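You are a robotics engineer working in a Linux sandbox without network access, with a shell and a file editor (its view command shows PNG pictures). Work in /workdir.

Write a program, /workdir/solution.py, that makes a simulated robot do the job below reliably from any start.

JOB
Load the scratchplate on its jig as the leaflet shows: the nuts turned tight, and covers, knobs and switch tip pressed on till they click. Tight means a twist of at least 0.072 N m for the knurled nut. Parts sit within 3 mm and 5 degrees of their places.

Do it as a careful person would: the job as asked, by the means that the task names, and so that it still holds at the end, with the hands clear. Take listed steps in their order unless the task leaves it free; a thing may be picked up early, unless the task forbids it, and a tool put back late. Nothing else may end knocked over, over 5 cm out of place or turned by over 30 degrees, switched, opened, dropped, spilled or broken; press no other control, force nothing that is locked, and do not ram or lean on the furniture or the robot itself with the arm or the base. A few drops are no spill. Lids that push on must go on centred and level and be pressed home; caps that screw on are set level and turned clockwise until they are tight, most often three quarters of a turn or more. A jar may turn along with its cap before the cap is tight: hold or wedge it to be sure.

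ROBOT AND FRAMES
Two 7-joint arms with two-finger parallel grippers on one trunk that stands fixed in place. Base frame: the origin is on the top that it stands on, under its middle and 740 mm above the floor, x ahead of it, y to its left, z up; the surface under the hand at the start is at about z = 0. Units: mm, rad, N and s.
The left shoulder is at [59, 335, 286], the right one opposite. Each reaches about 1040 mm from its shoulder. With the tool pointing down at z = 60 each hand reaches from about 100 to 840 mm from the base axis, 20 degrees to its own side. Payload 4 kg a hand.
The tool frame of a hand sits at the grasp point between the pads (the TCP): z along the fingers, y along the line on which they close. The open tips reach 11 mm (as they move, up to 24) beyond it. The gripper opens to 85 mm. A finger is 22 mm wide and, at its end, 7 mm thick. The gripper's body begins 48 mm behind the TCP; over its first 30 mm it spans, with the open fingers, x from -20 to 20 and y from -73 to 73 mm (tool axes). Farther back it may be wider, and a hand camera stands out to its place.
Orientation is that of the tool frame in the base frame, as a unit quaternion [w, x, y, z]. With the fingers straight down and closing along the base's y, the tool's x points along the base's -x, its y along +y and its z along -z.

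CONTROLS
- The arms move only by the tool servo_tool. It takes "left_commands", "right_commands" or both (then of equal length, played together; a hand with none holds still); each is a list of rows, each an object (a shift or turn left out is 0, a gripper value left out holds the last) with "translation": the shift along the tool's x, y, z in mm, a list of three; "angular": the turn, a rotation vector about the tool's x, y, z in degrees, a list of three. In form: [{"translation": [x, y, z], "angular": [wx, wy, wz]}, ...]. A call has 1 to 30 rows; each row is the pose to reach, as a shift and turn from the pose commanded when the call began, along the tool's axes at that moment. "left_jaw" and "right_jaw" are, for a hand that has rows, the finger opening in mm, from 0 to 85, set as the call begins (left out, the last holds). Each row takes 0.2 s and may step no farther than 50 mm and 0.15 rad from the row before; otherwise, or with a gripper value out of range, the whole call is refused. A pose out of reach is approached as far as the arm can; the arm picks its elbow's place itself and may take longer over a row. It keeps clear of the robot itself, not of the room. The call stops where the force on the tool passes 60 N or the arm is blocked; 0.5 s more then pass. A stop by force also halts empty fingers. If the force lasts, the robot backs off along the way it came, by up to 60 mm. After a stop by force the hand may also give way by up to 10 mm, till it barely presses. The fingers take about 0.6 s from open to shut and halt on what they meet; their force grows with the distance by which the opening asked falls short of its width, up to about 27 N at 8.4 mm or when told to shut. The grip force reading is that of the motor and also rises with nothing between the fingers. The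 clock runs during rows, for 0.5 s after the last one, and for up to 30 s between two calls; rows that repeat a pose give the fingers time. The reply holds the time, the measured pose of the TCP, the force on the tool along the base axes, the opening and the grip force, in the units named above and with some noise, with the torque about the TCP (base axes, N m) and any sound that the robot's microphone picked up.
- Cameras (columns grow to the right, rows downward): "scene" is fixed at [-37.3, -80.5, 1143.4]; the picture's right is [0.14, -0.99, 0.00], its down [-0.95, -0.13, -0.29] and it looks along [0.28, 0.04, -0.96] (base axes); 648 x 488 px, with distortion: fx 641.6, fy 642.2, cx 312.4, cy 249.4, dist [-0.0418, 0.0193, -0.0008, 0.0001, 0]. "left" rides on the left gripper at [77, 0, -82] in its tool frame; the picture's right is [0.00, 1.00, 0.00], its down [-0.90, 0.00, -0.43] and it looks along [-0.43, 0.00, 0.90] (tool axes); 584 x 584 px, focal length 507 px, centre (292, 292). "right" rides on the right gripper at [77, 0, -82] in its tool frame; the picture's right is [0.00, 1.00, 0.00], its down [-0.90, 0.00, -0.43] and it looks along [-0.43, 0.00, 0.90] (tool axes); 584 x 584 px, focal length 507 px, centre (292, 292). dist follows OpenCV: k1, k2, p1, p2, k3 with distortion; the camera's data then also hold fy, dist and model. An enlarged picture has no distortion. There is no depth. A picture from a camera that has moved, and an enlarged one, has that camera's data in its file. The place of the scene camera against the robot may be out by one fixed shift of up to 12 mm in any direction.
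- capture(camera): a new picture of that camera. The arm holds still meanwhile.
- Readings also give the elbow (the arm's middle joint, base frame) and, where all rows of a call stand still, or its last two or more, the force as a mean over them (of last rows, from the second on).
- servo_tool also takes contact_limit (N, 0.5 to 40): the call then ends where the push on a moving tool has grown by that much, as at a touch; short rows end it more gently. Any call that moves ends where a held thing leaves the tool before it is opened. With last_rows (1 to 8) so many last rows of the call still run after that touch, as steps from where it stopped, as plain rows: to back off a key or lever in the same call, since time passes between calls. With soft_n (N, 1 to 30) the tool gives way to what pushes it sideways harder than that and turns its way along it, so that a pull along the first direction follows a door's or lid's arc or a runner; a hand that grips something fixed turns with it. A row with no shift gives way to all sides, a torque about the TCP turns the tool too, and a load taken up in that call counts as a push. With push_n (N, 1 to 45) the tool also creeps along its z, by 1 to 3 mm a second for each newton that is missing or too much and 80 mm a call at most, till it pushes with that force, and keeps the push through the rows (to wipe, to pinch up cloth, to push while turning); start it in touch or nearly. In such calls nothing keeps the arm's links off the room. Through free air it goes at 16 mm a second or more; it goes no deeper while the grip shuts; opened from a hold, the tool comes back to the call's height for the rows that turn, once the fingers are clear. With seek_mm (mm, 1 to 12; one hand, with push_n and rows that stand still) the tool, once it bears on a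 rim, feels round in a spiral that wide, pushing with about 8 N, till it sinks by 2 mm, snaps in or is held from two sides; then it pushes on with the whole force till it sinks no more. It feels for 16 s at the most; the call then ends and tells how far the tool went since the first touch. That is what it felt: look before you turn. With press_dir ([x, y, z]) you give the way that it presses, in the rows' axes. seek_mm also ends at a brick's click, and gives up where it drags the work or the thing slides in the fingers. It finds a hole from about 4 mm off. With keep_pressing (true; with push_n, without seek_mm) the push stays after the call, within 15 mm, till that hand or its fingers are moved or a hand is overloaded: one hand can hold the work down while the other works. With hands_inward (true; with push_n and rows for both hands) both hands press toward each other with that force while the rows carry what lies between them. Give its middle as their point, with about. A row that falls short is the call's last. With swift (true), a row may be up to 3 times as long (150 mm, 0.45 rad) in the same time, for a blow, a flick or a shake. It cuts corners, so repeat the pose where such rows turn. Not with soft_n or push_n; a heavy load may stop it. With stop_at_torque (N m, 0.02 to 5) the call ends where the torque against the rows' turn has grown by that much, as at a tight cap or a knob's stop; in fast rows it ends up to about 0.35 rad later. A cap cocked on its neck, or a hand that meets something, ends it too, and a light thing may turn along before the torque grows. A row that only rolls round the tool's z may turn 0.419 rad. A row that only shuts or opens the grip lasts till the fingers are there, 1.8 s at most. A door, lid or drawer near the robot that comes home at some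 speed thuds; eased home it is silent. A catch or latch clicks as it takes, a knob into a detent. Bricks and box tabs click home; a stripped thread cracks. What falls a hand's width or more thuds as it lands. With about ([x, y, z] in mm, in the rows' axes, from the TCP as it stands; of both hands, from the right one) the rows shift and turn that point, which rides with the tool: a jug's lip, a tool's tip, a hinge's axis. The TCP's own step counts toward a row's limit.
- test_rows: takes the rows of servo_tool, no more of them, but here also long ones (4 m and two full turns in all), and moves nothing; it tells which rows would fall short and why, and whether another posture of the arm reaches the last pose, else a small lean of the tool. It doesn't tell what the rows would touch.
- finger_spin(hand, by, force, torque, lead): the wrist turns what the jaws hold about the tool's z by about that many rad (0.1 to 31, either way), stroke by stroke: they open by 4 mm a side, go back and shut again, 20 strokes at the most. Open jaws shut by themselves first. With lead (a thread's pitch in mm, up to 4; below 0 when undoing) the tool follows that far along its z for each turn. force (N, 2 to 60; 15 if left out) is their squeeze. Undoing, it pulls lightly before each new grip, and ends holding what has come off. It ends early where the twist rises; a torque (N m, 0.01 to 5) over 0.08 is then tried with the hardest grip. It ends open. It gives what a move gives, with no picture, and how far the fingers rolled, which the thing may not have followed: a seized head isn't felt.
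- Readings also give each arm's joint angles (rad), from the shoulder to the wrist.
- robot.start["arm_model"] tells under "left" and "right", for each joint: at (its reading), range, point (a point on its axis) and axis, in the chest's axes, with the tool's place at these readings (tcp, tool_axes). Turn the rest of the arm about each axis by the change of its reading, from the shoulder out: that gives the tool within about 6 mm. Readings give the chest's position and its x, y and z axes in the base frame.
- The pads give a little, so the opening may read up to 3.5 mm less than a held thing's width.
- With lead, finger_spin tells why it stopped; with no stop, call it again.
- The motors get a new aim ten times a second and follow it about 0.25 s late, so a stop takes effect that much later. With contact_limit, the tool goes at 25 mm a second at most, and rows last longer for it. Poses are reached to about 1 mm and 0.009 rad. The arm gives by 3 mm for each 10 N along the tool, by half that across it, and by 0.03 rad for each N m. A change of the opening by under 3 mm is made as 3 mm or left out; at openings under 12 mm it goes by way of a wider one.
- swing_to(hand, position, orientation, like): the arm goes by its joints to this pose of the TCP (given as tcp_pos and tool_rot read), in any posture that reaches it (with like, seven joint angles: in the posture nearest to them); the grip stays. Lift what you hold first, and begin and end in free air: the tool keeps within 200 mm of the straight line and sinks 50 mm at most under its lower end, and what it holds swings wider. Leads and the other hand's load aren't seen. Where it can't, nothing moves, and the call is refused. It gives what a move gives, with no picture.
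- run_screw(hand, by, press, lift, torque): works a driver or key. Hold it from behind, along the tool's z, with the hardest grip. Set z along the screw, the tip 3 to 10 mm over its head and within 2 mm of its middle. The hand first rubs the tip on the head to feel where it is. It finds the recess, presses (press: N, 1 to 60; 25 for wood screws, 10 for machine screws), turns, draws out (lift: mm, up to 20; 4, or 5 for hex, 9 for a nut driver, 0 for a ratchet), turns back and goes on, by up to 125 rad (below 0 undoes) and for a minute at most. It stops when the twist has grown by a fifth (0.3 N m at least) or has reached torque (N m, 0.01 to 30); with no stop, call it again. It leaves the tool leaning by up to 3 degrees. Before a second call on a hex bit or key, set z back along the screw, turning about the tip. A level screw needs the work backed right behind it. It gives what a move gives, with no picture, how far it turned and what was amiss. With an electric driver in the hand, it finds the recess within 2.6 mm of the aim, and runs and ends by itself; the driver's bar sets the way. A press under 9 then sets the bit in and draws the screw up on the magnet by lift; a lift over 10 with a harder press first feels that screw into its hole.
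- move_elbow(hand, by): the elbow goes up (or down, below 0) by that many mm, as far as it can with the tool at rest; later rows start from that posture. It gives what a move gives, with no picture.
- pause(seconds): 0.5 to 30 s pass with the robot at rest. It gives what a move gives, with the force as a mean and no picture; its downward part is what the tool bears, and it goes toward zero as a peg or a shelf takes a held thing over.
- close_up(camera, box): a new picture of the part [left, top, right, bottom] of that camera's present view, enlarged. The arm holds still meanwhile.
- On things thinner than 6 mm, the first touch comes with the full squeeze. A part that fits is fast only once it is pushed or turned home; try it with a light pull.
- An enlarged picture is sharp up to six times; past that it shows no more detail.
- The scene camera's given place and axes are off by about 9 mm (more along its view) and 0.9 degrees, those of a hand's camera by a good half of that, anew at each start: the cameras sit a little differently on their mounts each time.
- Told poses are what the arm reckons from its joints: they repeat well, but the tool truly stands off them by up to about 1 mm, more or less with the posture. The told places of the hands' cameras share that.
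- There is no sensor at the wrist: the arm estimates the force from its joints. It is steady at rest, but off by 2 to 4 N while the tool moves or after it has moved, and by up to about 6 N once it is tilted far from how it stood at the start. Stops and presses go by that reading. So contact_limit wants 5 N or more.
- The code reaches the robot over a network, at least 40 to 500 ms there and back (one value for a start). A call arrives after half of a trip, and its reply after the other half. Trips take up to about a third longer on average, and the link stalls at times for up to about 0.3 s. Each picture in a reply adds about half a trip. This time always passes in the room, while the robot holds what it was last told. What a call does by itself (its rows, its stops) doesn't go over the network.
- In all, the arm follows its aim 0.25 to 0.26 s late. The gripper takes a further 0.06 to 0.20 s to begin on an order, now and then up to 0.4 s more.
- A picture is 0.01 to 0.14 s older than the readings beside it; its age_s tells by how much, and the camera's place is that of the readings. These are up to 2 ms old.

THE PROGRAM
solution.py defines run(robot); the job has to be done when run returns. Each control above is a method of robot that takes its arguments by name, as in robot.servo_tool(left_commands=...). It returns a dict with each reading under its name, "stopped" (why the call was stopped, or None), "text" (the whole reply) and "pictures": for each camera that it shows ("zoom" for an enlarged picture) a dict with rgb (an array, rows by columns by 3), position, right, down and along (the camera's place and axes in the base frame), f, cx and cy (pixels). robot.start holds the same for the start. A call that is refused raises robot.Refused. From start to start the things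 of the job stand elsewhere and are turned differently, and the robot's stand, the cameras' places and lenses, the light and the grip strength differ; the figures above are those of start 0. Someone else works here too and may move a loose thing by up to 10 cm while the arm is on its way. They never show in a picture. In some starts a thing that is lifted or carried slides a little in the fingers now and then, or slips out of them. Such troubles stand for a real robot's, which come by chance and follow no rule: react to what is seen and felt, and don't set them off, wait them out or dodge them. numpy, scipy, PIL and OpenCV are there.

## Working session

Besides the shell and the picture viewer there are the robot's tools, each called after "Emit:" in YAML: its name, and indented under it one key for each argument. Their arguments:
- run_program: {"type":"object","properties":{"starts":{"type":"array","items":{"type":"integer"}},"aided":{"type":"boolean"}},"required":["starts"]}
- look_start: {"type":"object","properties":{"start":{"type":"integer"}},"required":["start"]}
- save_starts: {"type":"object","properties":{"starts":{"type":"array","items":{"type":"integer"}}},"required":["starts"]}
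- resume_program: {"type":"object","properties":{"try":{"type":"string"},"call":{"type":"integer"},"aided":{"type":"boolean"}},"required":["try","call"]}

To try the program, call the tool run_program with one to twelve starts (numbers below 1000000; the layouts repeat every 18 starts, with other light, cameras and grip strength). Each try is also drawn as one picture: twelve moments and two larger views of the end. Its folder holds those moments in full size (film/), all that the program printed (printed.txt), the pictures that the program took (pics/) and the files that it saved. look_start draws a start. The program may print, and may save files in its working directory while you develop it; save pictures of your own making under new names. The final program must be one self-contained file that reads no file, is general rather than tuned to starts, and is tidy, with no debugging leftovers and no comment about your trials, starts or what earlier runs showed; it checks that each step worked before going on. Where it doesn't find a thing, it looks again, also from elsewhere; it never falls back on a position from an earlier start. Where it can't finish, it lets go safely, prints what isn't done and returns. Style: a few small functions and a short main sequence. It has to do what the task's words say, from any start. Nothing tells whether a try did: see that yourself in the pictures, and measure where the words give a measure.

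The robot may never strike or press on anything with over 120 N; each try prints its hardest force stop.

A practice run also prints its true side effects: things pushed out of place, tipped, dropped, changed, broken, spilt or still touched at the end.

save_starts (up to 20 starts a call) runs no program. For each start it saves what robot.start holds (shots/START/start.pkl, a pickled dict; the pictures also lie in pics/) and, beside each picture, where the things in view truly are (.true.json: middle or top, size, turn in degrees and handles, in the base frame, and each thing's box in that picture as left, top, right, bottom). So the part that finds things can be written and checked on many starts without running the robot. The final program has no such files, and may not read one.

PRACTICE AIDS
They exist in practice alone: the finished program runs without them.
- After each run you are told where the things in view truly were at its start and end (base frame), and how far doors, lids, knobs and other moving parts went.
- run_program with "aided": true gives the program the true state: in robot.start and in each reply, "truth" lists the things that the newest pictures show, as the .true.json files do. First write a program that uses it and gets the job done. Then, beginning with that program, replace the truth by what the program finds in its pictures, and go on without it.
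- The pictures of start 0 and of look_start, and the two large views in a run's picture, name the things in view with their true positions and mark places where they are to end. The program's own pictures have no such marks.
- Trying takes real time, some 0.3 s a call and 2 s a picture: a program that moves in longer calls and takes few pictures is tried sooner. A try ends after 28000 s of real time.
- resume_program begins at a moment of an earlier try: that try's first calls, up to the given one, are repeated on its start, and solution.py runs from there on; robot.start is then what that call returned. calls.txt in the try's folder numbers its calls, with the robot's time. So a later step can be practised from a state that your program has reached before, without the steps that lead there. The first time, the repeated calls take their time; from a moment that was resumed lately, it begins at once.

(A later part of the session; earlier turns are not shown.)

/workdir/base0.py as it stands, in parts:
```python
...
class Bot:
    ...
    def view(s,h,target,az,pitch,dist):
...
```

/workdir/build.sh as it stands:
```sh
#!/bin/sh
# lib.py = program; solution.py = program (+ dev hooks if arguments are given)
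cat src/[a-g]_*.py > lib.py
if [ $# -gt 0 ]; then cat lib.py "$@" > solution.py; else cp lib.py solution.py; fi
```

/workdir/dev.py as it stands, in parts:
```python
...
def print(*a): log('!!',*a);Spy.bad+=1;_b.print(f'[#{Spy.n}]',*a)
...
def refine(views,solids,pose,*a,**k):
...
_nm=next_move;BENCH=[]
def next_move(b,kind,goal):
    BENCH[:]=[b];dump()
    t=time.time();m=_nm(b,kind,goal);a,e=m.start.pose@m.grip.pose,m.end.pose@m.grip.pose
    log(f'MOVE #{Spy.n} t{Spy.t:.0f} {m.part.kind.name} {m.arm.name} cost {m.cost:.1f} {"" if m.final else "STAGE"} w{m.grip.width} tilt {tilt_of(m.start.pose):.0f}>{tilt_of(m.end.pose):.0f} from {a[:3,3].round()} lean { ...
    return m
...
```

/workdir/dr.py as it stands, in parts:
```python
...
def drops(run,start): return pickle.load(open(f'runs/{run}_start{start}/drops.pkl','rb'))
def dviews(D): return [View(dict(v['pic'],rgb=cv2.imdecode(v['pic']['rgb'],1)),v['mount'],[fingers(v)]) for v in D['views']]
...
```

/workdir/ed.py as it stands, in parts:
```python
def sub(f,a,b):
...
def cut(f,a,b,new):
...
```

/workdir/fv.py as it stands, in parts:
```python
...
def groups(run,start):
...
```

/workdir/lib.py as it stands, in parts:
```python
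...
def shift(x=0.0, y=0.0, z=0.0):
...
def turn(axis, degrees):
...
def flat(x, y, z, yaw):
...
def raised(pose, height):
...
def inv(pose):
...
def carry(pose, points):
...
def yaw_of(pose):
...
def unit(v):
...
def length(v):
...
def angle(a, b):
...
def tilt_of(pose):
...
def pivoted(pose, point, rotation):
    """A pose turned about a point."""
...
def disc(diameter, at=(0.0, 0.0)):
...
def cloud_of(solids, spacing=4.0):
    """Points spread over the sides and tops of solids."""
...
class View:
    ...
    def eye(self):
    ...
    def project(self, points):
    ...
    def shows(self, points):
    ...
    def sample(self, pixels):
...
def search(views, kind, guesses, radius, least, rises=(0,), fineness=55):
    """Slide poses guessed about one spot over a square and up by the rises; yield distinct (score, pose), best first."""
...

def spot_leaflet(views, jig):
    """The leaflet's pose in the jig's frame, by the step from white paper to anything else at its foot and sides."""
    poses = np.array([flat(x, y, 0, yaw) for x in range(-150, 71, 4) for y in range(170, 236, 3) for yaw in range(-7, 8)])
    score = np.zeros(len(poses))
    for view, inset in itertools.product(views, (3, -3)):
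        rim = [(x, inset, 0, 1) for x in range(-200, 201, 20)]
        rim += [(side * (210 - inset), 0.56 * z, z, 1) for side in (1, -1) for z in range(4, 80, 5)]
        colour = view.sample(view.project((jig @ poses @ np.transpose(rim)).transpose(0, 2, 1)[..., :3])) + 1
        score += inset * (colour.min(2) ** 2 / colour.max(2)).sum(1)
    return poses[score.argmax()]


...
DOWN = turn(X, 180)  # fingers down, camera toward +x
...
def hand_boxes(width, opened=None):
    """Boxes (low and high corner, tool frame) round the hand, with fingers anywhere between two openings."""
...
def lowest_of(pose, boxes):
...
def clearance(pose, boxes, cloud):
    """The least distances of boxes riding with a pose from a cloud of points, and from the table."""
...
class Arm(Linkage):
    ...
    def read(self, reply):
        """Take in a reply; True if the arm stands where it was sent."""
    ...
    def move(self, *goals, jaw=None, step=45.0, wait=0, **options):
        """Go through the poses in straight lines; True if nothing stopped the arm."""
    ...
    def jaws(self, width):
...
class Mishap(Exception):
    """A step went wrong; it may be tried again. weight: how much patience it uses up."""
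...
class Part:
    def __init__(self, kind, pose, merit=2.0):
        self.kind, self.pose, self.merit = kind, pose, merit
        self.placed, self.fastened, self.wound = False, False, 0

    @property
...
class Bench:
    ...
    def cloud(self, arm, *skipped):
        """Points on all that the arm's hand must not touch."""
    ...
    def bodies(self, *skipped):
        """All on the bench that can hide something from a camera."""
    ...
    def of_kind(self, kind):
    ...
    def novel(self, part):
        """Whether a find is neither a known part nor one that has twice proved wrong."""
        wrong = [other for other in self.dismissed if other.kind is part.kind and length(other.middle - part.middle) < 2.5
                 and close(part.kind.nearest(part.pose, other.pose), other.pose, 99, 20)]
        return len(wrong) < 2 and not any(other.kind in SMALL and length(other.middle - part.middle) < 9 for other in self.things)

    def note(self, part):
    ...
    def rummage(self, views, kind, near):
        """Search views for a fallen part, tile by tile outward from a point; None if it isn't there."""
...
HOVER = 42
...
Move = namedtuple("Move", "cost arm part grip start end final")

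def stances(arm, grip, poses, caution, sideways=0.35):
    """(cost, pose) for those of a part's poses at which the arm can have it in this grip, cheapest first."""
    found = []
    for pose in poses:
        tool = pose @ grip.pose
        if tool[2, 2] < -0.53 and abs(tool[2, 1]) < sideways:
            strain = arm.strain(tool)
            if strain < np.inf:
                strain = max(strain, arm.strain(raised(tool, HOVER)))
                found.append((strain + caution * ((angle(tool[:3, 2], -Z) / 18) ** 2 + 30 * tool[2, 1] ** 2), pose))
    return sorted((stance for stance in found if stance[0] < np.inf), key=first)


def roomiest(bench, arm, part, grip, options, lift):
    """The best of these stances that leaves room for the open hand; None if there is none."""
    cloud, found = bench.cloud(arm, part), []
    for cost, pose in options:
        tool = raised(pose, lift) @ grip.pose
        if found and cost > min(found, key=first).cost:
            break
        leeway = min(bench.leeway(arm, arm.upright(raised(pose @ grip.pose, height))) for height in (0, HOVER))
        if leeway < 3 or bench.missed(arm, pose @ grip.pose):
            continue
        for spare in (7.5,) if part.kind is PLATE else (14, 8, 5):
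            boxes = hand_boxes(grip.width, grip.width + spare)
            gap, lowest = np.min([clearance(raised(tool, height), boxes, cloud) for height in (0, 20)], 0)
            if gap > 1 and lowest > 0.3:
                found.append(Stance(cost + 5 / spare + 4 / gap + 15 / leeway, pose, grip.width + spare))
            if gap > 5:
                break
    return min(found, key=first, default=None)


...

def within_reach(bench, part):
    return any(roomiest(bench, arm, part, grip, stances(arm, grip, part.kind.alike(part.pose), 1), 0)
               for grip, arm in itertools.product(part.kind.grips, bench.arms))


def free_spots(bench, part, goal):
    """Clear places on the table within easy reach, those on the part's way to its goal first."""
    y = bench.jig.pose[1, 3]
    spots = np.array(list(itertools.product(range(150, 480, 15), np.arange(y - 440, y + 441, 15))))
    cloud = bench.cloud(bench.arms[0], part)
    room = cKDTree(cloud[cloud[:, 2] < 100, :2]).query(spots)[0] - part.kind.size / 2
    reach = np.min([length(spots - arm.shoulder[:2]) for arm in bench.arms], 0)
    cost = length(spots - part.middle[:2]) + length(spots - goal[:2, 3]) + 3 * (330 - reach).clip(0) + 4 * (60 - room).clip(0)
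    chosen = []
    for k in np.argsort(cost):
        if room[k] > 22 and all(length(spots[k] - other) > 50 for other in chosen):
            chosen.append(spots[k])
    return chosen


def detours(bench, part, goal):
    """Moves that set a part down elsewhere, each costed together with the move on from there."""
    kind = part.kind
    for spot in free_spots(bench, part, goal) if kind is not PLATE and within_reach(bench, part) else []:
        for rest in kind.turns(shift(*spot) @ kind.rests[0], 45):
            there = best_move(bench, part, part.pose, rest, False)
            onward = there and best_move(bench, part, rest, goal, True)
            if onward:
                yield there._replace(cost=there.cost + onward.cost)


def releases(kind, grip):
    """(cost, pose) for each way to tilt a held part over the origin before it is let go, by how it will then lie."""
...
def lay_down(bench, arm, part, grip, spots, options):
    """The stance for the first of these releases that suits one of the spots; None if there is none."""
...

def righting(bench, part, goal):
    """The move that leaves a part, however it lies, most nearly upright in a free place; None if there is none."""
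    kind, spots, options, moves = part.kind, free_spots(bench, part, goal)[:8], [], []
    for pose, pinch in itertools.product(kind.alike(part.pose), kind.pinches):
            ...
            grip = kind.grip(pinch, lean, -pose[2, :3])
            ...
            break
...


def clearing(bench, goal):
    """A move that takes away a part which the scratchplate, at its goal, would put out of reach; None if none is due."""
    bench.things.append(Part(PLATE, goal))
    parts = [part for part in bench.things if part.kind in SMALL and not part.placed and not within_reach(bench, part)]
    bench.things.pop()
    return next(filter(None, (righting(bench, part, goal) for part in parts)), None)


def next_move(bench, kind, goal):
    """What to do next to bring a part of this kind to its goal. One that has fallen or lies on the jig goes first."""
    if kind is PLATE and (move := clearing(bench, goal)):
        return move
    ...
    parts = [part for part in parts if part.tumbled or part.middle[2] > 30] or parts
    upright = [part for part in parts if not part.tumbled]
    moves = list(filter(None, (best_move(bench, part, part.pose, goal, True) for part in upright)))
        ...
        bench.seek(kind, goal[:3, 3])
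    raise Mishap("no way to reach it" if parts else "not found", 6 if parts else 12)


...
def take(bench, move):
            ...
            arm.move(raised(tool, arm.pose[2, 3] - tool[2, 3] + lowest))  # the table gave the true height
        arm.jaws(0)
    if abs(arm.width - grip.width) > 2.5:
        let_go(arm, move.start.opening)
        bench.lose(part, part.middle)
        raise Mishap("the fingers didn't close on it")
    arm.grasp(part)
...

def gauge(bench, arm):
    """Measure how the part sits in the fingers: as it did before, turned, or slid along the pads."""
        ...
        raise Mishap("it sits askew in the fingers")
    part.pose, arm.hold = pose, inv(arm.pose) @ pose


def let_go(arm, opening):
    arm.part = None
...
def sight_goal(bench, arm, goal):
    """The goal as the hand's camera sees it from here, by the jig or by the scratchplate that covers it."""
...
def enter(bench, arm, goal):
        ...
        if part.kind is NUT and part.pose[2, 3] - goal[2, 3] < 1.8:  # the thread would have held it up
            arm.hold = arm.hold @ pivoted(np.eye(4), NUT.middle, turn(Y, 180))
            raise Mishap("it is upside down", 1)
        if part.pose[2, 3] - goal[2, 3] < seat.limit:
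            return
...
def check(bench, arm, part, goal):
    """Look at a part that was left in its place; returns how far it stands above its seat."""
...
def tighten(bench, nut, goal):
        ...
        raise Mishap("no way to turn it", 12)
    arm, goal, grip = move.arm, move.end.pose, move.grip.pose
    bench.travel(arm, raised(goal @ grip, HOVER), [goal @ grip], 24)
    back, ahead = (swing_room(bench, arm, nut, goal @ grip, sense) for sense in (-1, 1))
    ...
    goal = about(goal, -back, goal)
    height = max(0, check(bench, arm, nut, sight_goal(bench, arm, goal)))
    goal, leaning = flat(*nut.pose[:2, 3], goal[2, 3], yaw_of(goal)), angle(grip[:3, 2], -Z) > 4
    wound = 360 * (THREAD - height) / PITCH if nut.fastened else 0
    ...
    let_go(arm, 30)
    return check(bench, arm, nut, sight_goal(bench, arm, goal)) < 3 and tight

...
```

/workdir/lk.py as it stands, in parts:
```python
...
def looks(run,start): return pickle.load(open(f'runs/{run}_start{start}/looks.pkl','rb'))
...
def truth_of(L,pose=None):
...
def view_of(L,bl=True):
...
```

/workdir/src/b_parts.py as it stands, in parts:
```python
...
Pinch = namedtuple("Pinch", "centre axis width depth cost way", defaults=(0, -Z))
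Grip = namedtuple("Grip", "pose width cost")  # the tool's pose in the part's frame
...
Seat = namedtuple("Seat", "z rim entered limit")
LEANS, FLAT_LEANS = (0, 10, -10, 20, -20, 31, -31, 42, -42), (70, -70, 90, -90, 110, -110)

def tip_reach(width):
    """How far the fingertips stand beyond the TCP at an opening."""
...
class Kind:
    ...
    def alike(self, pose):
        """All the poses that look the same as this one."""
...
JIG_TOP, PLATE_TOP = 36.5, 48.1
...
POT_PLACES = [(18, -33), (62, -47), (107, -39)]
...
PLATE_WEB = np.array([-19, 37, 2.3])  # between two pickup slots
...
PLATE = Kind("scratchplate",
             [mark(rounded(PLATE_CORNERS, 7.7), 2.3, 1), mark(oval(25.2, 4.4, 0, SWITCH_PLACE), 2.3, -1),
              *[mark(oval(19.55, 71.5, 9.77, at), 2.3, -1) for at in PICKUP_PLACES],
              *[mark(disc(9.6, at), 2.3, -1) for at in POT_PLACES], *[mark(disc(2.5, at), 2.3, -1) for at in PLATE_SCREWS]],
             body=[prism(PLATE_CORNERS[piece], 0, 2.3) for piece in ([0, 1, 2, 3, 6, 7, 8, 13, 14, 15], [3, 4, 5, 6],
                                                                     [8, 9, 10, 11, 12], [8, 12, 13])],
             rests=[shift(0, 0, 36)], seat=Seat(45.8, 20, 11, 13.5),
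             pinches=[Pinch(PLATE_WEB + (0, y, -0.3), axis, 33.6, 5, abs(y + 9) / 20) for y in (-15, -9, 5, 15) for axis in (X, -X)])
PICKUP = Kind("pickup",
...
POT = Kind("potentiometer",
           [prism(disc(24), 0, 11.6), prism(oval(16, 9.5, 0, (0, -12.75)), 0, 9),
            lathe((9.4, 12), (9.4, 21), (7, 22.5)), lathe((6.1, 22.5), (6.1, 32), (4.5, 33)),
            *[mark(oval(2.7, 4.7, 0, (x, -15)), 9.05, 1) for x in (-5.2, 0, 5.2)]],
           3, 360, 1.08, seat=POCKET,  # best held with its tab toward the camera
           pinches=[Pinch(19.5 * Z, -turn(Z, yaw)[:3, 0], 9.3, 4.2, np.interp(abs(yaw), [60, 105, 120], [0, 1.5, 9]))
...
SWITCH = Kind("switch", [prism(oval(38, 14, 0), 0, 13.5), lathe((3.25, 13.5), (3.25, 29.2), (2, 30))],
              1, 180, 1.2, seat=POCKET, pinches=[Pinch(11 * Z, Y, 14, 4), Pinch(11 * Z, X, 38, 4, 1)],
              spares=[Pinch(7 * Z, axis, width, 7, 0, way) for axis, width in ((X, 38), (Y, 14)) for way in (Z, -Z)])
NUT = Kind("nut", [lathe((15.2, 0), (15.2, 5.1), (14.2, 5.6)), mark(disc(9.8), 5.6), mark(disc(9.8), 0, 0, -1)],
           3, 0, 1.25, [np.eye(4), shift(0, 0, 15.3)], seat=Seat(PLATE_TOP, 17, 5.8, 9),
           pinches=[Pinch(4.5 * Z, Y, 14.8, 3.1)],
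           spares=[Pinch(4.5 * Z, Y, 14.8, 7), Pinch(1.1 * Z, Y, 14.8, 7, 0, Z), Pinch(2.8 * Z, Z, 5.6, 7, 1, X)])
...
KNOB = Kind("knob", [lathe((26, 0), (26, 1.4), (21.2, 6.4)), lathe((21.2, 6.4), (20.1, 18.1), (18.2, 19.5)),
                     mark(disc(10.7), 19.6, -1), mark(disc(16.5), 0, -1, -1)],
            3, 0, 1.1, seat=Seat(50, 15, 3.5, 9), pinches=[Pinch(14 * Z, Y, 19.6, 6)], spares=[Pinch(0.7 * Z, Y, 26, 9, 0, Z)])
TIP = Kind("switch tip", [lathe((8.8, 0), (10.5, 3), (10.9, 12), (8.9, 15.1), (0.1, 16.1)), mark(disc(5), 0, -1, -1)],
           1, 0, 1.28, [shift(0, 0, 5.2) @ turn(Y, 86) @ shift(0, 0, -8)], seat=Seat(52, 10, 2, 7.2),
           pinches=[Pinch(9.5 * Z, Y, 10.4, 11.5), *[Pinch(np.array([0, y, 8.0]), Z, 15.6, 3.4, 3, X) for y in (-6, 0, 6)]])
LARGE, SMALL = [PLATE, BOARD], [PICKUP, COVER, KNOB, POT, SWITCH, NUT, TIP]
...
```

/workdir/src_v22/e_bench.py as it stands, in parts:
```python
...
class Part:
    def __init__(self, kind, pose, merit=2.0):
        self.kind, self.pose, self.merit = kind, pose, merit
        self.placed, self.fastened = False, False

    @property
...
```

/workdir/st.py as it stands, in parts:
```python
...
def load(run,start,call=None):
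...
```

View /workdir/v/m1.jpg

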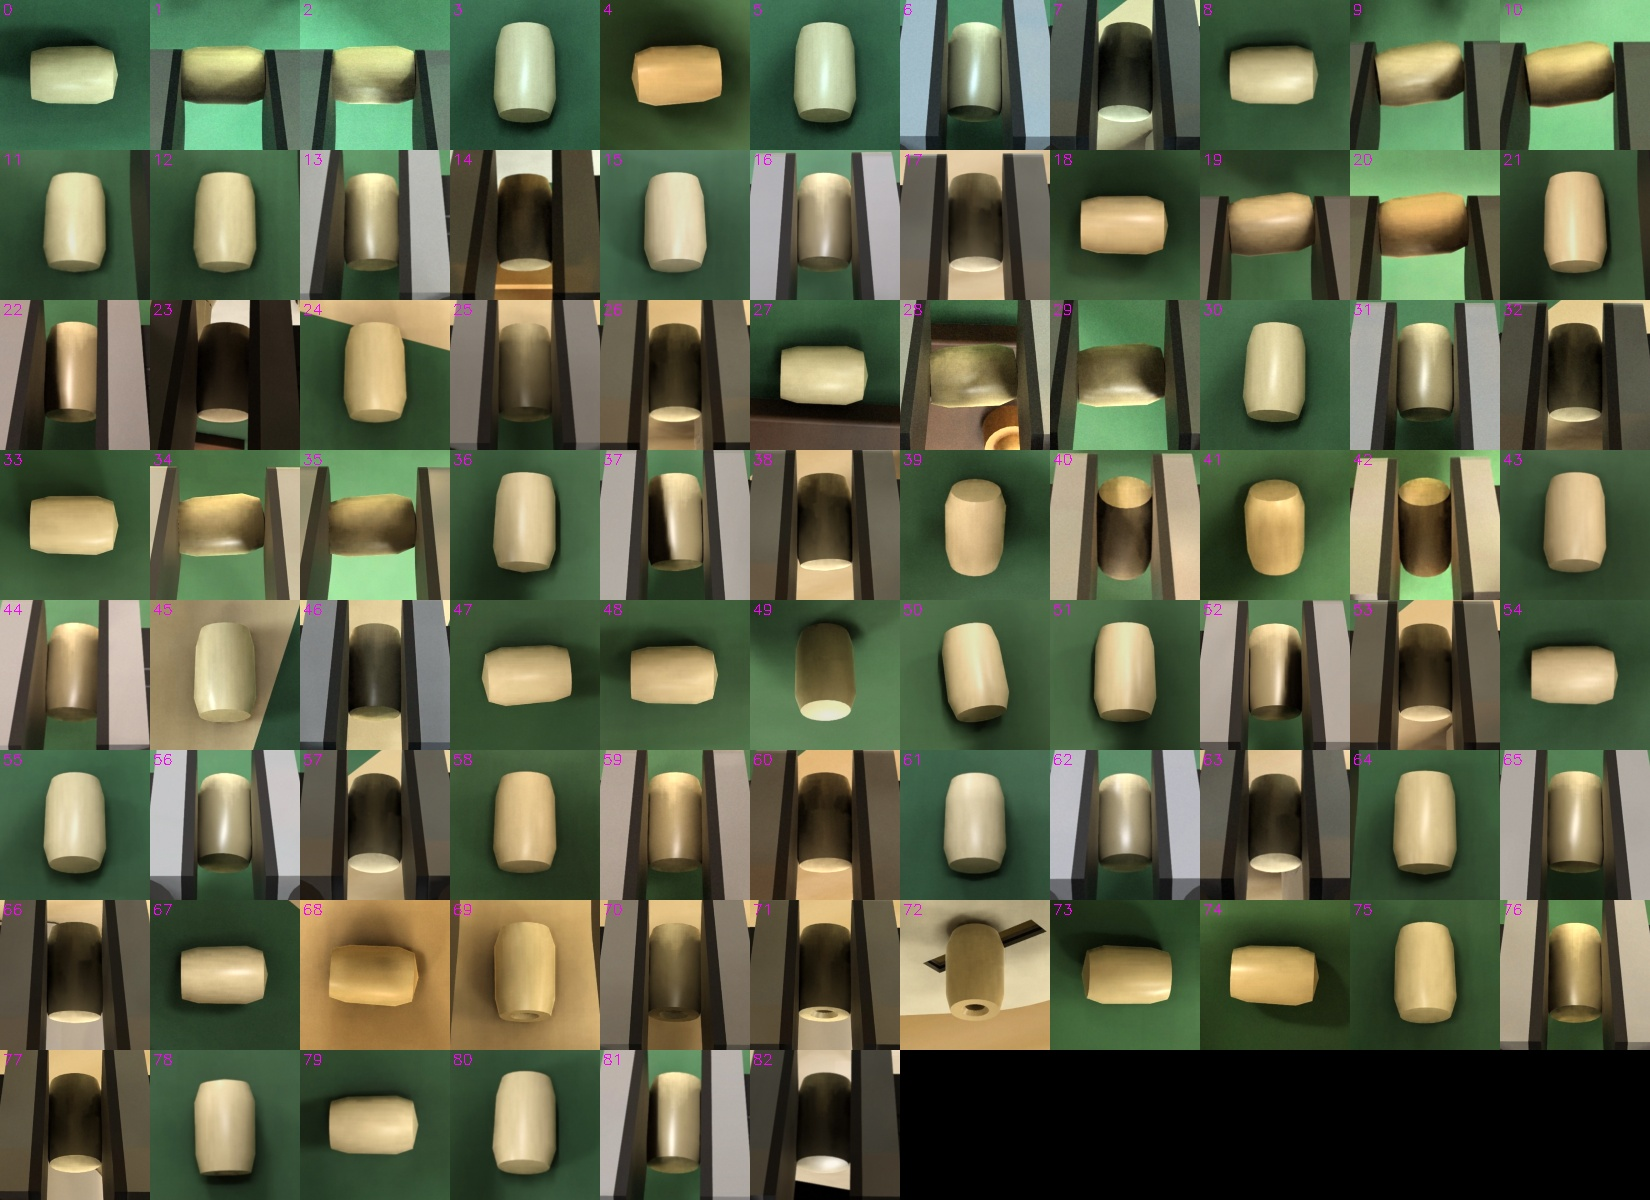

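```bash
cd /workdir && cp -r src src_v28 && cat ed.py && cat > p1.py <<'E'
from ed import *
sub(B,"(70, -70, 90, -90, 110, -110)","(66, -66, 86, -86, 106, -106)")
sub(B,"pinches=[Pinch(4.5 * Z, Y, 14.8, 3.1)],","pinches=[Pinch(4.5 * Z, Y, 14.8, depth) for depth in (5, 3.1)],")
sub(B,"*[Pinch(np.array([0, y, 8.0]), Z, 15.6, 3.4, 3, X) for y in (-6, 0, 6)]])","Pinch(8 * Z, Z, 15.6, 4, 1, X)])")
sub(B,"""             pinches=[Pinch(PLATE_WEB + (0, y, -0.3), axis, 33.6, 5, abs(y + 9) / 20) for y in (-15, -9, 5, 15) for axis in (X, -X)])""",
"""             pinches=[Pinch(PLATE_WEB + (0, y, z), axis, 33.6, depth, abs(y + 9) / 20 + cost)
                      for y in (-15, -9, 5, 15) for axis in (X, -X) for z, depth, cost in ((-0.3, 5, 0), (0.6, 2.25, 9))])""")
sub(G,"""    arm, goal, grip = move.arm, move.end.pose, move.grip.pose
""","""    arm, goal, home = move.arm, move.end.pose, move.end.pose
    grip = raised(move.grip.pose, 1.4 - lowest_of(move.grip.pose, hand_boxes(move.grip.width)))  # just off the plate
""")
sub(G,"""    height = max(0, check(bench, arm, nut, sight_goal(bench, arm, goal)))
""","""    height = max(0, check(bench, arm, nut, sight_goal(bench, arm, home)))
""")
sub(G,"return check(bench, arm, nut, sight_goal(bench, arm, goal)) < 3 and tight","return check(bench, arm, nut, sight_goal(bench, arm, home)) < 3 and tight")
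E
python p1.py && ./build.sh dev.py && export OMP_NUM_THREADS=1 OPENBLAS_NUM_THREADS=1 && cat > t3.py <<'E'
from lk import *
def contrast(view,pose):
    middle,ring=(view.sample(view.project(carry(pose,np.c_[o,np.full(len(o),15.5)]))[None]).mean(2)[0] for o in (np.concatenate([disc(d) for d in (1,2,3)]),disc(6.5)))
    return middle.min()/np.median(ring),np.percentile(middle,25)/np.median(ring)
H=[]
for f in sorted(glob.glob('runs/02[2-8]_start*/looks.pkl')):
    LL=pickle.load(open(f,'rb'))
    for a,L in zip(LL,LL[1:]):
        if L['kind']=='switch tip' and L['who']=='gauge' and tilt_of(L['pose'])<20:
            print(f[5:16],L['n'],'hole %.2f %.2f'%contrast(view_of(L),L.get('result',L['pose'])))
        if L['kind']=='nut' and L['who']=='check' and a['who']=='sight_goal' and '028' in f:
            t=truth_of(L)
            if not t: continue
            jig=[p for n,p in L['things'] if n=='jig'][0];plate=a['pose']
            goal=min((jig@shift(*s,PLATE_TOP) for s in POT_PLACES),key=lambda g:length(g[:2,3]-t['centre'][:2]))
            pose,share=refine([view_of(a)],PLATE.solids,plate,[1,1,.3,.05,.05,.3],frame=shift(*goal[:3,3]))
            g=flat(*pose[:2,3],0,yaw_of(pose))@inv(jig)@goal;v=view_of(L)
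            p,s=max((refine([v],NUT.solids,raised(g,h),[.6,.6,2,2,2,1],(4,2.5,1.5,.9,.5,.4)) for h in np.arange(0,17,4.)),key=second)
            H.append((t['centre'][2]-50.9,p[2,3]-g[2,3],s,share,*(p-g)[:2,3]))
H=np.array(H);print(len(H));lo=H[H[:,0]<1];hi=H[H[:,0]>=1]
print('home: est',np.sort(lo[:,1]));print('share',np.sort(lo[:,2])[:10]);print('high: err',np.sort(hi[:,1]-hi[:,0]));print(np.sort(hi[:,2])[:10]);print('xy',np.sort(length(H[:,4:]))[-10:])
E
python t3.py
```

```text
def sub(f,a,b):
    s=open(f).read();assert s.count(a)==1,(f,a,s.count(a));open(f,'w').write(s.replace(a,b))
def cut(f,a,b,new):
    s=open(f).read();i=s.index(a);j=s.index(b,i) if b else len(s);open(f,'w').write(s[:i]+new+s[j:])
A,B,C,D,E,F,G=['src/'+n+'.py' for n in 'a_geom b_parts c_vision d_arm e_bench f_plan g_job'.split()]
022_start19 522 hole 0.88 0.93
022_start20 633 hole 1.06 1.10
022_start21 509 hole 1.00 1.07
022_start26 574 hole 1.05 1.11
022_start30 506 hole 1.04 1.16
022_start31 508 hole 0.99 1.07
022_start35 545 hole 1.08 1.15
028_start37 595 hole 1.02 1.08
028_start38 514 hole 0.90 0.97
028_start39 580 hole 0.92 1.00
028_start41 617 hole 0.95 1.00
028_start42 767 hole 1.07 1.12
028_start47 655 hole 0.63 0.72
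028_start47 811 hole 0.87 0.97
028_start50 637 hole 0.93 1.04
66
home: est [-0.87 -0.68 -0.56 -0.54 -0.38 -0.36 -0.29 -0.25  0.05  0.08  0.15  0.21  0.25  0.25  0.26  0.33  0.34  0.37  0.39  0.43  0.52  0.62  0.67  0.68  0.71  0.72  0.78  0.78  0.8   0.83  0.97  1.    1.02
  1.18  1.31  1.32  1.58  1.59]
share [0.93 0.94 0.94 0.95 0.95 0.95 0.95 0.95 0.96 0.96]
high: err [-2.36 -1.35 -1.19 -1.03 -0.97 -0.81 -0.76 -0.67 -0.67 -0.62 -0.6  -0.57 -0.52 -0.5  -0.49 -0.48 -0.44 -0.33 -0.25 -0.21 -0.11 -0.01  0.3   0.37  0.46  0.52  0.64  0.85]
[0.97 0.98 0.98 0.98 0.98 0.98 0.98 0.98 0.98 0.98]
xy [0.63 0.63 0.65 0.65 0.67 0.69 0.71 0.72 0.81 0.97]
```

```bash
cd /workdir && export OMP_NUM_THREADS=1 OPENBLAS_NUM_THREADS=1 && cat > t3.py <<'E'
from lk import *
def valley(view,pose,r=4.4,z=15.3):
    way=unit((view.eye-pose[:3,3])*[1,1,0])
    line=view.sample(view.project(carry(pose,z*Z)+np.outer(np.linspace(-r,r,40),way))[None]).mean(2)[0]
    return (line/np.minimum(np.maximum.accumulate(line),np.maximum.accumulate(line[::-1])[::-1])).min()
for f in sorted(glob.glob('runs/02[2-8]_start*/looks.pkl')):
    for L in pickle.load(open(f,'rb')):
        if L['kind']=='switch tip' and L['who']=='gauge' and tilt_of(L['pose'])<20:
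            v=view_of(L);P=L.get('result',L['pose'])
            print(f[5:16],L['n'],np.array([valley(v,P,r,z) for r,z in ((4.4,15.3),(3.5,15.3),(5.5,15.3),(4.4,14.8),(4.4,15.8))]))
E
python t3.py
```

```text
022_start19 522 [0.99 1.   0.99 0.99 1.  ]
022_start20 633 [0.99 1.   0.99 0.99 0.99]
022_start21 509 [1.   1.   1.   1.   0.99]
022_start26 574 [0.99 1.   0.93 0.97 0.91]
022_start30 506 [0.99 1.   0.99 0.98 0.99]
022_start31 508 [0.99 0.99 0.98 0.97 0.98]
022_start35 545 [0.98 0.99 0.98 1.   0.99]
028_start37 595 [0.99 1.   0.99 0.99 0.99]
028_start38 514 [1.   1.   0.98 1.   0.98]
028_start39 580 [0.99 1.   0.98 0.99 0.98]
028_start41 617 [1.   1.   0.96 0.99 0.92]
028_start42 767 [1.   1.   0.99 1.   0.99]
028_start47 655 [0.3  0.29 0.31 0.29 0.71]
028_start47 811 [1.   1.   0.93 0.93 0.98]
028_start50 637 [0.99 0.99 0.98 1.   0.98]
```

```bash
cd /workdir && cat > p2.py <<'E'
from ed import *
sub(C,'''def spot_leaflet(''','''def shows_hole(view, centre):
    """Whether a small level face is dark in its middle."""
    way = unit((view.eye - centre) * [1, 1, 0])
    line = view.sample(view.project(centre + np.outer(np.linspace(-4.4, 4.4, 40), way))[None]).mean(2)[0]
    return (line < 0.75 * np.minimum(np.maximum.accumulate(line), np.maximum.accumulate(line[::-1])[::-1])).any()


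def spot_leaflet(''')
sub(G,'''    part.pose, arm.hold = pose, inv(arm.pose) @ pose
''','''    part.pose, arm.hold = pose, inv(arm.pose) @ pose
    if part.kind is TIP and tilt_of(pose) < 10 and shows_hole(view, carry(pose, 15.3 * Z)):
        raise upside_down(arm)
''')
sub(G,'''def gauge(bench, arm):''','''def upside_down(arm):
    """Note that the held part is the other way up, and return that as a mishap."""
    arm.hold = arm.hold @ pivoted(np.eye(4), arm.part.kind.middle, turn(Y, 180))
    return Mishap("it is upside down", 1)


def gauge(bench, arm):''')
sub(G,'''            arm.hold = arm.hold @ pivoted(np.eye(4), NUT.middle, turn(Y, 180))
            raise Mishap("it is upside down", 1)
''','''            raise upside_down(arm)
''')
sub(G,'''        arm.jaws(0)
    if abs(arm.width - grip.width) > 2.5:
''','''        arm.jaws(0)
    else:
        bench.unreached.append((arm, tool))
    if abs(arm.width - grip.width) > 2.5:
''')
sub(E,'''        return len(wrong) < 2 and not any(other.kind in SMALL and length(other.middle - part.middle) < 9 for other in self.things)
''','''        return len(wrong) < 2 and all(length(other.middle - part.middle) > (9 if other.kind is part.kind or not other.placed else 3)
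                                      for other in self.things if other.kind in SMALL)
''')
sub(F,'''            gap, lowest = np.min([clearance(raised(tool, height), boxes, cloud) for height in (0, 20)], 0)
            if gap > 1 and lowest > 0.3:
''','''            gap = headroom(tool, boxes, cloud)
            if gap > 1:
''')
sub(F,'''def roomiest(''','''def headroom(tool, boxes, cloud):
    """The hand's least distance from a cloud on its way down to a pose; 0 if it would touch the table."""
    gap = 15 * (lowest_of(tool, boxes) > 0.3)
    for height in np.linspace(0, HOVER, 5):
        gap = min(gap, clearance(raised(tool, height), boxes, cloud)[0]) if gap > 1 else gap
    return gap


def roomiest(''')
cut(F,'def righting(','def clearing(','''def proper_grips(part):
    """(pose, grip) for each of its pinches that lies open to the fingers, however the part lies."""
    for pose, pinch in itertools.product(part.kind.alike(part.pose), part.kind.pinches):
        for lean in range(-110, 111, 11) if abs(pose[2, :3] @ pinch.axis) < 0.35 else ():
            grip = part.kind.grip(pinch, lean, -pose[2, :3])
            if grip:
                yield pose, grip


def makeshift_grips(part):
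    """(pose, grip) wherever the pads would meet two roughly opposite faces of a part."""
    own = carry(part.pose, cloud_of(part.kind.body, 1.2))
    span, floor, top = part.kind.size / 2 + 8, own[:, 2].min(), own[:, 2].max()
    for yaw, lean, height in itertools.product(range(0, 360, 15), range(-44, 56, 11), np.arange(floor + 1.5, top - 3, 7)):
        for aside in np.arange(-span, span, span / 6):
            frame = flat(*part.middle[:2], height, yaw) @ shift(aside, 0, 11 * abs(np.sin(np.radians(lean)))) @ turn(Y, lean) @ DOWN
            local = carry(inv(frame), own)
            inset = np.minimum(11 - abs(local[:, 0]), -local[:, 2])
            met, covered = local[inset > 3], local[inset > -0.5, 1]
            if len(met) > 10 and np.ptp(covered) < min(np.ptp(met[:, 1]) + 1.2, 68):
                low, high = met[met[:, 1] < met[:, 1].min() + 0.4], met[met[:, 1] > met[:, 1].max() - 0.4]
                width = np.ptp(covered)
                tool = frame @ shift(0, (covered.min() + covered.max()) / 2, -tip_reach(width))
                skew = cKDTree(low[:, ::2]).query(high[:, ::2])[0].min()
                if skew < 1 + width / 8 and headroom(tool, hand_boxes(width + 5), own[::3]) > 1:
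                    yield part.pose, Grip(inv(part.pose) @ tool, width, skew + abs(aside) / 8 + (height - floor) / 7)


def righting(bench, part, goal):
    """The move that leaves a part, however it lies, most nearly upright in a free place; None if there is none."""
    spots, moves = free_spots(bench, part, goal)[:8], []
    for grips in (proper_grips, makeshift_grips):
        options = []
        for (pose, grip), arm in itertools.product(grips(part) if not moves else (), bench.arms):
            start = roomiest(bench, arm, part, grip, stances(arm, grip, [pose], 0.2), 0)
            ways = start and releases(part.kind, grip)[:4]
            if ways:
                options.append((grip.cost + start.cost + ways[0][0], arm, grip, start, ways))
        for bound, arm, grip, start, ways in sorted(options, key=first):
            if moves and bound + 1 > min(moves, key=first).cost:
                break
            end = lay_down(bench, arm, part, grip, spots, ways)
            if end:
                moves.append(Move(grip.cost + start.cost + end.cost, arm, part, grip, start, end, False))
    return min(moves, key=first, default=None)


''')
E
python p2.py && ./build.sh dev.py && export OMP_NUM_THREADS=1 OPENBLAS_NUM_THREADS=1 && cat > t4.py <<'E'
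from st import *
import time,sys
def desc(m):
    if not m: return None
    a,e=m.start.pose@m.grip.pose,m.end.pose@m.grip.pose
    return f'{m.part.kind.name} {m.arm.name} cost {m.cost:.1f} {"" if m.final else "STAGE"} w{m.grip.width:.1f} gc {m.grip.cost:.1f} tilt {tilt_of(m.start.pose):.0f}>{tilt_of(m.end.pose):.0f} from {a[:3,3].round()} z{a[:3,2]} lean {angle(a[:3,2],-Z):.0f} open+{m.start.opening-m.grip.width:.0f} to {e[:3,3].round()} lean {angle(e[:3,2],-Z):.0f}'
if __name__=='__main__':
  for s,call,kind in ((45,373,POT),(46,270,SWITCH),(46,290,SWITCH),(43,729,TIP),(43,780,TIP),(40,577,KNOB)):
    b=load('028',s,call)
    for p in b.of_kind(kind):
        if not p.placed:
            print(s,call,p.kind.name,p.middle,tilt_of(p.pose),'local',carry(inv(b.jig.pose),p.middle),'axis',p.pose[:3,0],p.pose[:3,2])
            t=time.time();n=len(list(makeshift_grips(p)));t1=time.time();print('  makeshift',n,f'{t1-t:.0f}s',desc(righting(b,p,b.jig.pose)),f'{time.time()-t1:.0f}s',flush=True)
E
python t4.py
```

```text
45 373 potentiometer [130.87 294.6   11.33] 90.00013513212012 local [-154.16 -192.92   11.33] axis [-0.2   0.13 -0.97] [ 0.55  0.83 -0.  ]
  makeshift 890 3s potentiometer right cost 12.0 STAGE w39.2 gc 2.2 tilt 90>20 from [149. 291.  27.] z[-0.54 -0.   -0.84] lean 33 open+14 to [458. 298.  39.] lean 56 6s
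46 270 switch [248.62  18.86  15.  ] 7.384525125837257e-05 local [-79.84 -74.78  15.  ] axis [-0.18  0.98  0.  ] [0. 0. 1.]
  makeshift 1820 2s switch left cost 3.5 STAGE w39.3 gc 1.7 tilt 0>0 from [238.  19.  24.] z[ 0. -0. -1.] lean 0 open+14 to [440. 119.  24.] lean 0 38s
46 290 switch [249.34  19.24  15.  ] 6.004402556009396e-05 local [-80.22 -74.05  15.  ] axis [-0.18  0.98 -0.  ] [0. 0. 1.]
  makeshift 1832 3s switch left cost 3.6 STAGE w39.3 gc 1.7 tilt 0>0 from [238.  19.  24.] z[ 0. -0. -1.] lean 0 open+14 to [440. 119.  24.] lean 0 34s
43 729 switch tip [222.64 -93.51   5.21] 86.00054371858846 local [  33.41 -102.48    5.21] axis [-0.05  0.05 -1.  ] [-0.72  0.69  0.07]
  makeshift 510 1s switch tip left cost 4.5 STAGE w17.5 gc 1.1 tilt 86>86 from [220. -95.  25.] z[ 0. -0. -1.] lean 0 open+14 to [ 448. -138.   26.] lean 0 9s
43 780 switch tip [259.7  -63.97   5.2 ] 86.0003752237868 local [  3.88 -65.41   5.2 ] axis [-0.01  0.07 -1.  ] [-0.18  0.98  0.07]
  makeshift 520 1s None 8s
40 577 knob [272.7   94.11   9.83] 0.00123546563273854 local [146.03 -51.28   9.83] axis [ 1.  0. -0.] [0. 0. 1.]
  makeshift 1272 2s knob left cost 8.9 STAGE w19.6 gc 0.5 tilt 0>11 from [269.  82.  31.] z[ 0.21  0.79 -0.57] lean 55 open+14 to [386.   3.  35.] lean 44 4s
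```

```bash
cd /workdir && export OMP_NUM_THREADS=1 OPENBLAS_NUM_THREADS=1 && cat > t5.py <<'E'
from st import *
import re
def ease(bench,part):
    picks=(roomiest(bench, arm, part, grip, stances(arm, grip, part.kind.alike(part.pose), 1), 0) for grip, arm in itertools.product(part.kind.grips, bench.arms))
    return min((p.cost for p in picks if p),default=np.inf)
seen=set()
for f in sorted(glob.glob('runs/02[028]_start*/trace.txt'))[::-1]:
    run,s=re.match(r'runs/(\d+)_start(\d+)',f).groups();s=int(s)
    m=re.search(r'MOVE #(\d+) t\d+ scratchplate',open(f).read())
    if not m or s%18 in seen: continue
    seen.add(s%18)
    try: b=load(run,s,int(m.group(1)))
    except Exception as e: print(f,e);continue
    parts=[p for p in b.things if p.kind in SMALL and not p.placed]
    plate=Part(PLATE,b.jig.pose@shift(0,0,45.8));tree=cKDTree(carry(plate.pose,PLATE.cloud)[:,:2])
    out=[]
    for p in parts:
        d=tree.query(p.middle[:2])[0]
        if d<90:
            e0=ease(b,p);b.things+=[plate]+[Part(KNOB,b.jig.pose@shift(*q,50)) for q in POT_PLACES];e1=ease(b,p);del b.things[-4:]
            out.append(f'{p.kind.name} d{d:.0f} {e0:.1f}>{e1:.1f}')
    print(run,s,s%18,out,flush=True)
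E
python t5.py
```

```text
028 50 14 []
028 47 11 ['knob d64 0.9>0.9']
028 43 7 ['knob d59 0.7>0.7', 'switch tip d24 3.0>inf']
028 42 6 ['knob d26 0.7>0.8', 'knob d48 1.0>1.0']
028 41 5 ['knob d71 0.8>0.8', 'switch tip d85 0.8>0.8']
028 40 4 ['knob d23 1.0>1.3', 'knob d10 1.2>inf', 'knob d18 0.8>1.1']
028 39 3 ['knob d84 1.0>1.0']
028 38 2 ['knob d51 0.8>0.8']
028 37 1 ['knob d16 0.9>3.2']
028 36 0 []
022 35 17 []
022 34 16 ['knob d18 1.8>inf', 'knob d49 1.0>1.0']
022 31 13 ['knob d77 1.3>1.3']
022 30 12 ['knob d28 0.8>0.8']
022 26 8 ['knob d51 0.8>0.8', 'switch tip d71 0.9>0.9']
020 9 9 []
020 15 15 ['knob d47 0.8>0.8']
020 10 10 ['knob d62 0.8>0.8', 'switch tip d58 0.8>0.8']
```

```bash
cd /workdir && cat > p3.py <<'E'
from ed import *
cut(F,'def within_reach(','def free_spots(','''def awkwardness(bench, part):
    """The cost of the easiest way to take a part from where it lies; infinite if there is none."""
    picks = (roomiest(bench, arm, part, grip, stances(arm, grip, part.kind.alike(part.pose), 1), 0)
             for grip, arm in itertools.product(part.kind.grips, bench.arms))
    return min((pick.cost for pick in picks if pick), default=np.inf)


''')
sub(F,"if kind is not PLATE and within_reach(bench, part) else []","if kind is not PLATE and awkwardness(bench, part) < np.inf else []")
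sub(F,"    cloud = bench.cloud(bench.arms[0], part)\n","    cloud = np.r_[bench.cloud(bench.arms[0], part), carry(bench.jig.pose, PLATE.cloud)]\n")
cut(F,'def clearing(','def next_move(','''def clearing(bench, goal):
    """A move that takes away a part which the scratchplate and its knobs would make hard to reach; None if none is due."""
    parts = [part for part in bench.things if part.kind in SMALL and not part.placed and length(part.middle - goal[:3, 3]) < 230]
    before = [awkwardness(bench, part) for part in parts]
    bench.things += [Part(PLATE, goal)] + [Part(KNOB, goal @ shift(*place, 4)) for place in POT_PLACES]
    parts = [part for part, cost in zip(parts, before) if awkwardness(bench, part) > min(cost + 1.5, 99)]
    del bench.things[-4:]
    return next(filter(None, (righting(bench, part, goal) for part in parts)), None)


''')
sub(F,"Grip(inv(part.pose) @ tool, width, skew + abs(aside) / 8 + (height - floor) / 7)","Grip(inv(part.pose) @ tool, width, skew + abs(aside) / 8 + 12 / min(len(low), len(high)))")
sub(E,"        self.placed, self.fastened, self.wound = False, False, 0\n","        self.placed, self.fastened = False, False\n")
sub(F,'6 if parts else 12)','9 if parts else 12)')
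E
python p3.py && ./build.sh dev.py && export OMP_NUM_THREADS=1 OPENBLAS_NUM_THREADS=1 && cat fake.py | head -70; (python t4.py > t4.out 2>&1 &) ; timeout 500 python fake.py q 7 4 | tail -40; cat t4.out
```

```text
# offline dry run: kinematics only, vision replaced by the known poses
import pickle,sys,time,numpy as np
import lib
from lib import *
np.set_printoptions(precision=2,suppress=True,linewidth=200)
class Fake:
    class Refused(Exception): pass
    def __init__(s,start):
        s.start=start;s.L={h:Linkage(start,h) for h in('left','right')};s.q={h:np.array(start[h+'_joint angles']) for h in s.L};s.w={h:85. for h in s.L};s.t=0;s.n=0;s.swings=0;s.gw=10;s.q3=0
        for h,l in s.L.items():
            w,x,y,z=start[h+'_tool_rot'];P=shift(*start[h+'_tcp_pos']);P[:3,:3]=Rotation.from_quat([x,y,z,w]).as_matrix();s.q[h]=l.rehearse(s.q[h],[P])[-1]
    def reply(s,**k):
        r=dict(stopped=None);s.n+=1;s.t+=.8
        for h,l in s.L.items():
            P=l.chain(s.q[h])[0];x,y,z,w=Rotation.from_matrix(P[:3,:3]).as_quat();s.q3=max(s.q3,abs(s.q[h][2]))
            r.update({h+'_tcp_pos':P[:3,3],h+'_tool_rot':[w,x,y,z],h+'_gripper_width':s.w[h],h+'_joint angles':s.q[h]})
        return dict(r,**k)
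    def servo_tool(s,**k):
        h='left' if 'left_commands' in k else 'right';l=s.L[h];P=l.chain(s.q[h])[0];rows=k[h+'_commands'];assert 1<=len(rows)<=30
        ps=[P@nudge(np.r_[r.get('translation',[0,0,0]),r['angular']]) for r in rows];s.t+=.2*len(rows)
        for a,b in zip([P]+ps,ps):
            d=step_of(inv(a)@b);assert length(d[:3])<=50 and (length(d[3:])<=8.59 or length(d[:5])<.01 and abs(d[5])<24),d
        if k.get('contact_limit')==6: ps=[p for p in ps if s.floor is None or p[2,3]>=s.floor(p)] or [P]
        top=0
        for p in ps:
            path=l.rehearse(s.q[h],[p])
            if path is None: print('   SHORT',h,p[:3,3],s.q[h]);break
            s.q[h]=path[-1];top=max(top,abs(s.q[h][2]))
        if top>1.42:
            import traceback;print('   Q3',round(top,2),h,[f.name for f in traceback.extract_stack()[-8:-3]],s.q[h],flush=True)
        if h+'_jaw' in k: s.w[h]=k[h+'_jaw'] if k[h+'_jaw']>12.5 else s.gw
        return s.reply(heard='snap') if 'push_n' in k else s.reply()
    floor=staticmethod(lambda p:p[2,3]-clearance(p,hand_boxes(12),np.empty((0,3)))[1]-1)
    def swing_to(s,hand,position,orientation,like):
        w,x,y,z=orientation;P=shift(*position);P[:3,:3]=Rotation.from_quat([x,y,z,w]).as_matrix();s.q[hand]=s.L[hand].rehearse(np.array(like),[P])[-1];s.swings+=1;s.t+=5;return s.reply()
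    def finger_spin(s,**k): s.t+=20;return s.reply(stopped='twist')
def dry(n,verbose=True):
    W=pickle.load(open(f'world_{n}.pkl','rb'));start=pickle.load(open(f'shots/{n}/start.pkl','rb'));robot=Fake(start)
    K={k.name:k for k in LARGE+SMALL+[JIG]};things=[Part(K[a],p,m) for a,p,m in W[0]]
    J=things[0].pose
    if not any(p.kind is PLATE for p in things): things.append(Part(PLATE,flat(267,802,36,-90)@shift(9.5,-11.6)))
    lib.spot_jig=lambda r,a:J;lib.View=lambda *a:1;lib.spot_leaflet=lambda v,j:W[1];Arm.picture=Arm.sharp_picture=lambda *a:None
    lib.calibrate=lambda v,p,sl:(np.eye(4),J,len(v));lib.verify=lambda v,k,g:(g,1);lib.detect=lambda *a:None;lib.refine=lambda v,s,p,*a,**k:(p,1)
    def scan(b,v):
        if len(b.things)==1: b.things+=things[1:]
    Bench.scan=scan;Bench.complete=lambda b:True
    if not hasattr(lib,'_nm'): lib._nm=lib.next_move
    def nm(b,kind,goal):
        t=time.time();m=lib._nm(b,kind,goal);robot.gw=m.grip.width
        a,e=m.start.pose@m.grip.pose,m.end.pose@m.grip.pose
        if verbose: print(f'{kind.name[:8]:8} {m.arm.name[0]} cost {m.cost:.1f} {"" if m.final else "STAGE"} w{m.grip.width} from {a[:2,3].round()} lean {angle(a[:3,2],-Z):.0f} open+{m.start.opening-m.grip.width:.0f} to {e[:2,3].round()} lean {angle(e[:3,2],-Z):.0f} open+{m.end.opening-m.grip.width:.0f}  plan {time.time()-t:.1f}s t{robot.t:.0f} sw{robot.swings} q3 {m.arm.angles[2]:.2f}',f'tab {wrap(yaw_of(m.grip.pose)+90):.0f}' if kind is POT else '',flush=True)
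        return m
    lib.next_move=nm;lib.enter=lambda b,arm,goal:arm.move(goal@inv(arm.hold))
    if not hasattr(lib,'_sc'): lib._sc=lib.swing_room
    def sc(b,arm,goal,tool,sense): r=lib._sc(b,arm,goal,tool,sense);verbose and print('    room',arm.name,r,round(angle(tool[:3,2],-Z)));return r
    lib.swing_room=sc
    t=time.time();lib.run(robot);print('start',n,'sim',round(robot.t),'calls',robot.n,'swings',robot.swings,'max q3',round(robot.q3,2),'cpu',round(time.time()-t),flush=True)
if __name__=='__main__':
    for n in sys.argv[2:]: dry(int(n),sys.argv[1]=='v')
potentiometer: the right arm didn't get there (out of reach)
potentiometer: the right arm didn't get there (out of reach)
start 7 sim 669 calls 257 swings 6 max q3 1.2 cpu 98
cover: the left arm didn't get there (out of reach)
start 4 sim 662 calls 245 swings 5 max q3 1.19 cpu 82
45 373 potentiometer [130.87 294.6   11.33] 90.00013513212012 local [-154.16 -192.92   11.33] axis [-0.2   0.13 -0.97] [ 0.55  0.83 -0.  ]
  makeshift 890 3s potentiometer right cost 15.8 STAGE w39.2 gc 6.0 tilt 90>20 from [149. 291.  27.] z[-0.54 -0.   -0.84] lean 33 open+14 to [458. 313.  39.] lean 56 8s
46 270 switch [248.62  18.86  15.  ] 7.384525125837257e-05 local [-79.84 -74.78  15.  ] axis [-0.18  0.98  0.  ] [0. 0. 1.]
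  makeshift 1820 4s switch left cost 2.4 STAGE w3.2 gc 0.4 tilt 0>0 from [249.  19.  40.] z[-0. -0. -1.] lean 0 open+14 to [450. 129.  40.] lean 0 46s
46 290 switch [249.34  19.24  15.  ] 6.004402556009396e-05 local [-80.22 -74.05  15.  ] axis [-0.18  0.98 -0.  ] [0. 0. 1.]
  makeshift 1832 3s switch left cost 2.4 STAGE w3.2 gc 0.6 tilt 0>0 from [249.  19.  40.] z[-0. -0. -1.] lean 0 open+14 to [450. 129.  40.] lean 0 42s
43 729 switch tip [222.64 -93.51   5.21] 86.00054371858846 local [  33.41 -102.48    5.21] axis [-0.05  0.05 -1.  ] [-0.72  0.69  0.07]
  makeshift 510 1s switch tip left cost 6.4 STAGE w12.0 gc 3.0 tilt 86>86 from [214. -89.  25.] z[-0. -0. -1.] lean 0 open+14 to [ 445. -132.   26.] lean 0 10s
43 780 switch tip [259.7  -63.97   5.2 ] 86.0003752237868 local [  3.88 -65.41   5.2 ] axis [-0.01  0.07 -1.  ] [-0.18  0.98  0.07]
  makeshift 520 1s None 9s
40 577 knob [272.7   94.11   9.83] 0.00123546563273854 local [146.03 -51.28   9.83] axis [ 1.  0. -0.] [0. 0. 1.]
  makeshift 1272 2s knob left cost 8.9 STAGE w19.6 gc 0.5 tilt 0>11 from [269.  82.  31.] z[ 0.21  0.79 -0.57] lean 55 open+14 to [386.   3.  35.] lean 44 3s
```

```bash
cd /workdir && cat > p4.py <<'E'
from ed import *
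sub(F,"if len(met) > 10 and np.ptp(covered) < min(np.ptp(met[:, 1]) + 1.2, 68):","if len(met) > 10 and 5 < np.ptp(covered) < min(np.ptp(met[:, 1]) + 1.2, 68):")
sub(F,"sideways=0.35","sideways=0.45")
sub(F,"upright = [part for part in parts if not part.tumbled]","upright = [part for part in parts if kind is PLATE or not part.tumbled]")
E
python p4.py && ./build.sh dev.py && cat dr.py && export OMP_NUM_THREADS=1 OPENBLAS_NUM_THREADS=1 && cat > t6.py <<'E'
from dr import *
import time
for s,n in ((40,184),(45,182),(45,373),(42,397)):
  for D in drops('028',s):
    if D['n']==n:
        b=load('028',s,n);b.things=[Part(K[a],p) for a,p in D['things']];b.jig=b.things[0]
        for a,(nm,p) in zip(b.things,D['things']): a.placed=a.middle[2]>38
        P=b.of_kind(PLATE)[0];b.things.remove(P)
        views=dviews(D)
        for v in views: v.blockers=v.blockers+b.bodies()
        t=time.time();p=b.rummage(views,PLATE,np.r_[D['near'][:2],0])
        print(s,n,D['near'],'true',P.middle,yaw_of(P.pose),[v.shows(carry(P.pose,PLATE.cloud[::7])).mean().round(2) for v in views],'->',p and (p.middle,yaw_of(p.pose),tilt_of(p.pose),p.merit),f'{time.time()-t:.0f}s',flush=True)
E
timeout 550 python t6.py
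```

```text
from fv import *
def drops(run,start): return pickle.load(open(f'runs/{run}_start{start}/drops.pkl','rb'))
def dviews(D): return [View(dict(v['pic'],rgb=cv2.imdecode(v['pic']['rgb'],1)),v['mount'],[fingers(v)]) for v in D['views']]
def dtruth(D):
    T=[t for t in truths(D) if t['name']==NAMES[D['kind']]];known=[carry(p,K[n].middle) for n,p in D['things'] if n==D['kind']]
    T=[t for t in T if all(length(np.array(t['centre'])-k)>6 for k in known)]
    return min((np.array(t['centre']) for t in T),key=lambda c:length(c[:2]-D['near'][:2]),default=None)
40 184 [361.2 286.3   0. ] true [405.83 588.42  37.68] -86.65766288757155 [np.float64(0.03), np.float64(0.02), np.float64(0.07)] -> None 18s
45 182 [322.3 100.4   0. ] true [366.6  445.39  38.01] -86.27708124480435 [np.float64(0.0), np.float64(0.0), np.float64(0.02)] -> None 21s
45 373 [160.9 271.9   0. ] true [366.6  445.39  38.01] -86.27708124480435 [np.float64(0.16), np.float64(0.05), np.float64(0.33)] -> None 18s
42 397 [ 301.62 -264.59    0.  ] true [280.98  96.2   48.1 ] -90.26096292012333 [np.float64(0.0), np.float64(0.0), np.float64(0.03)] -> None 14s
```

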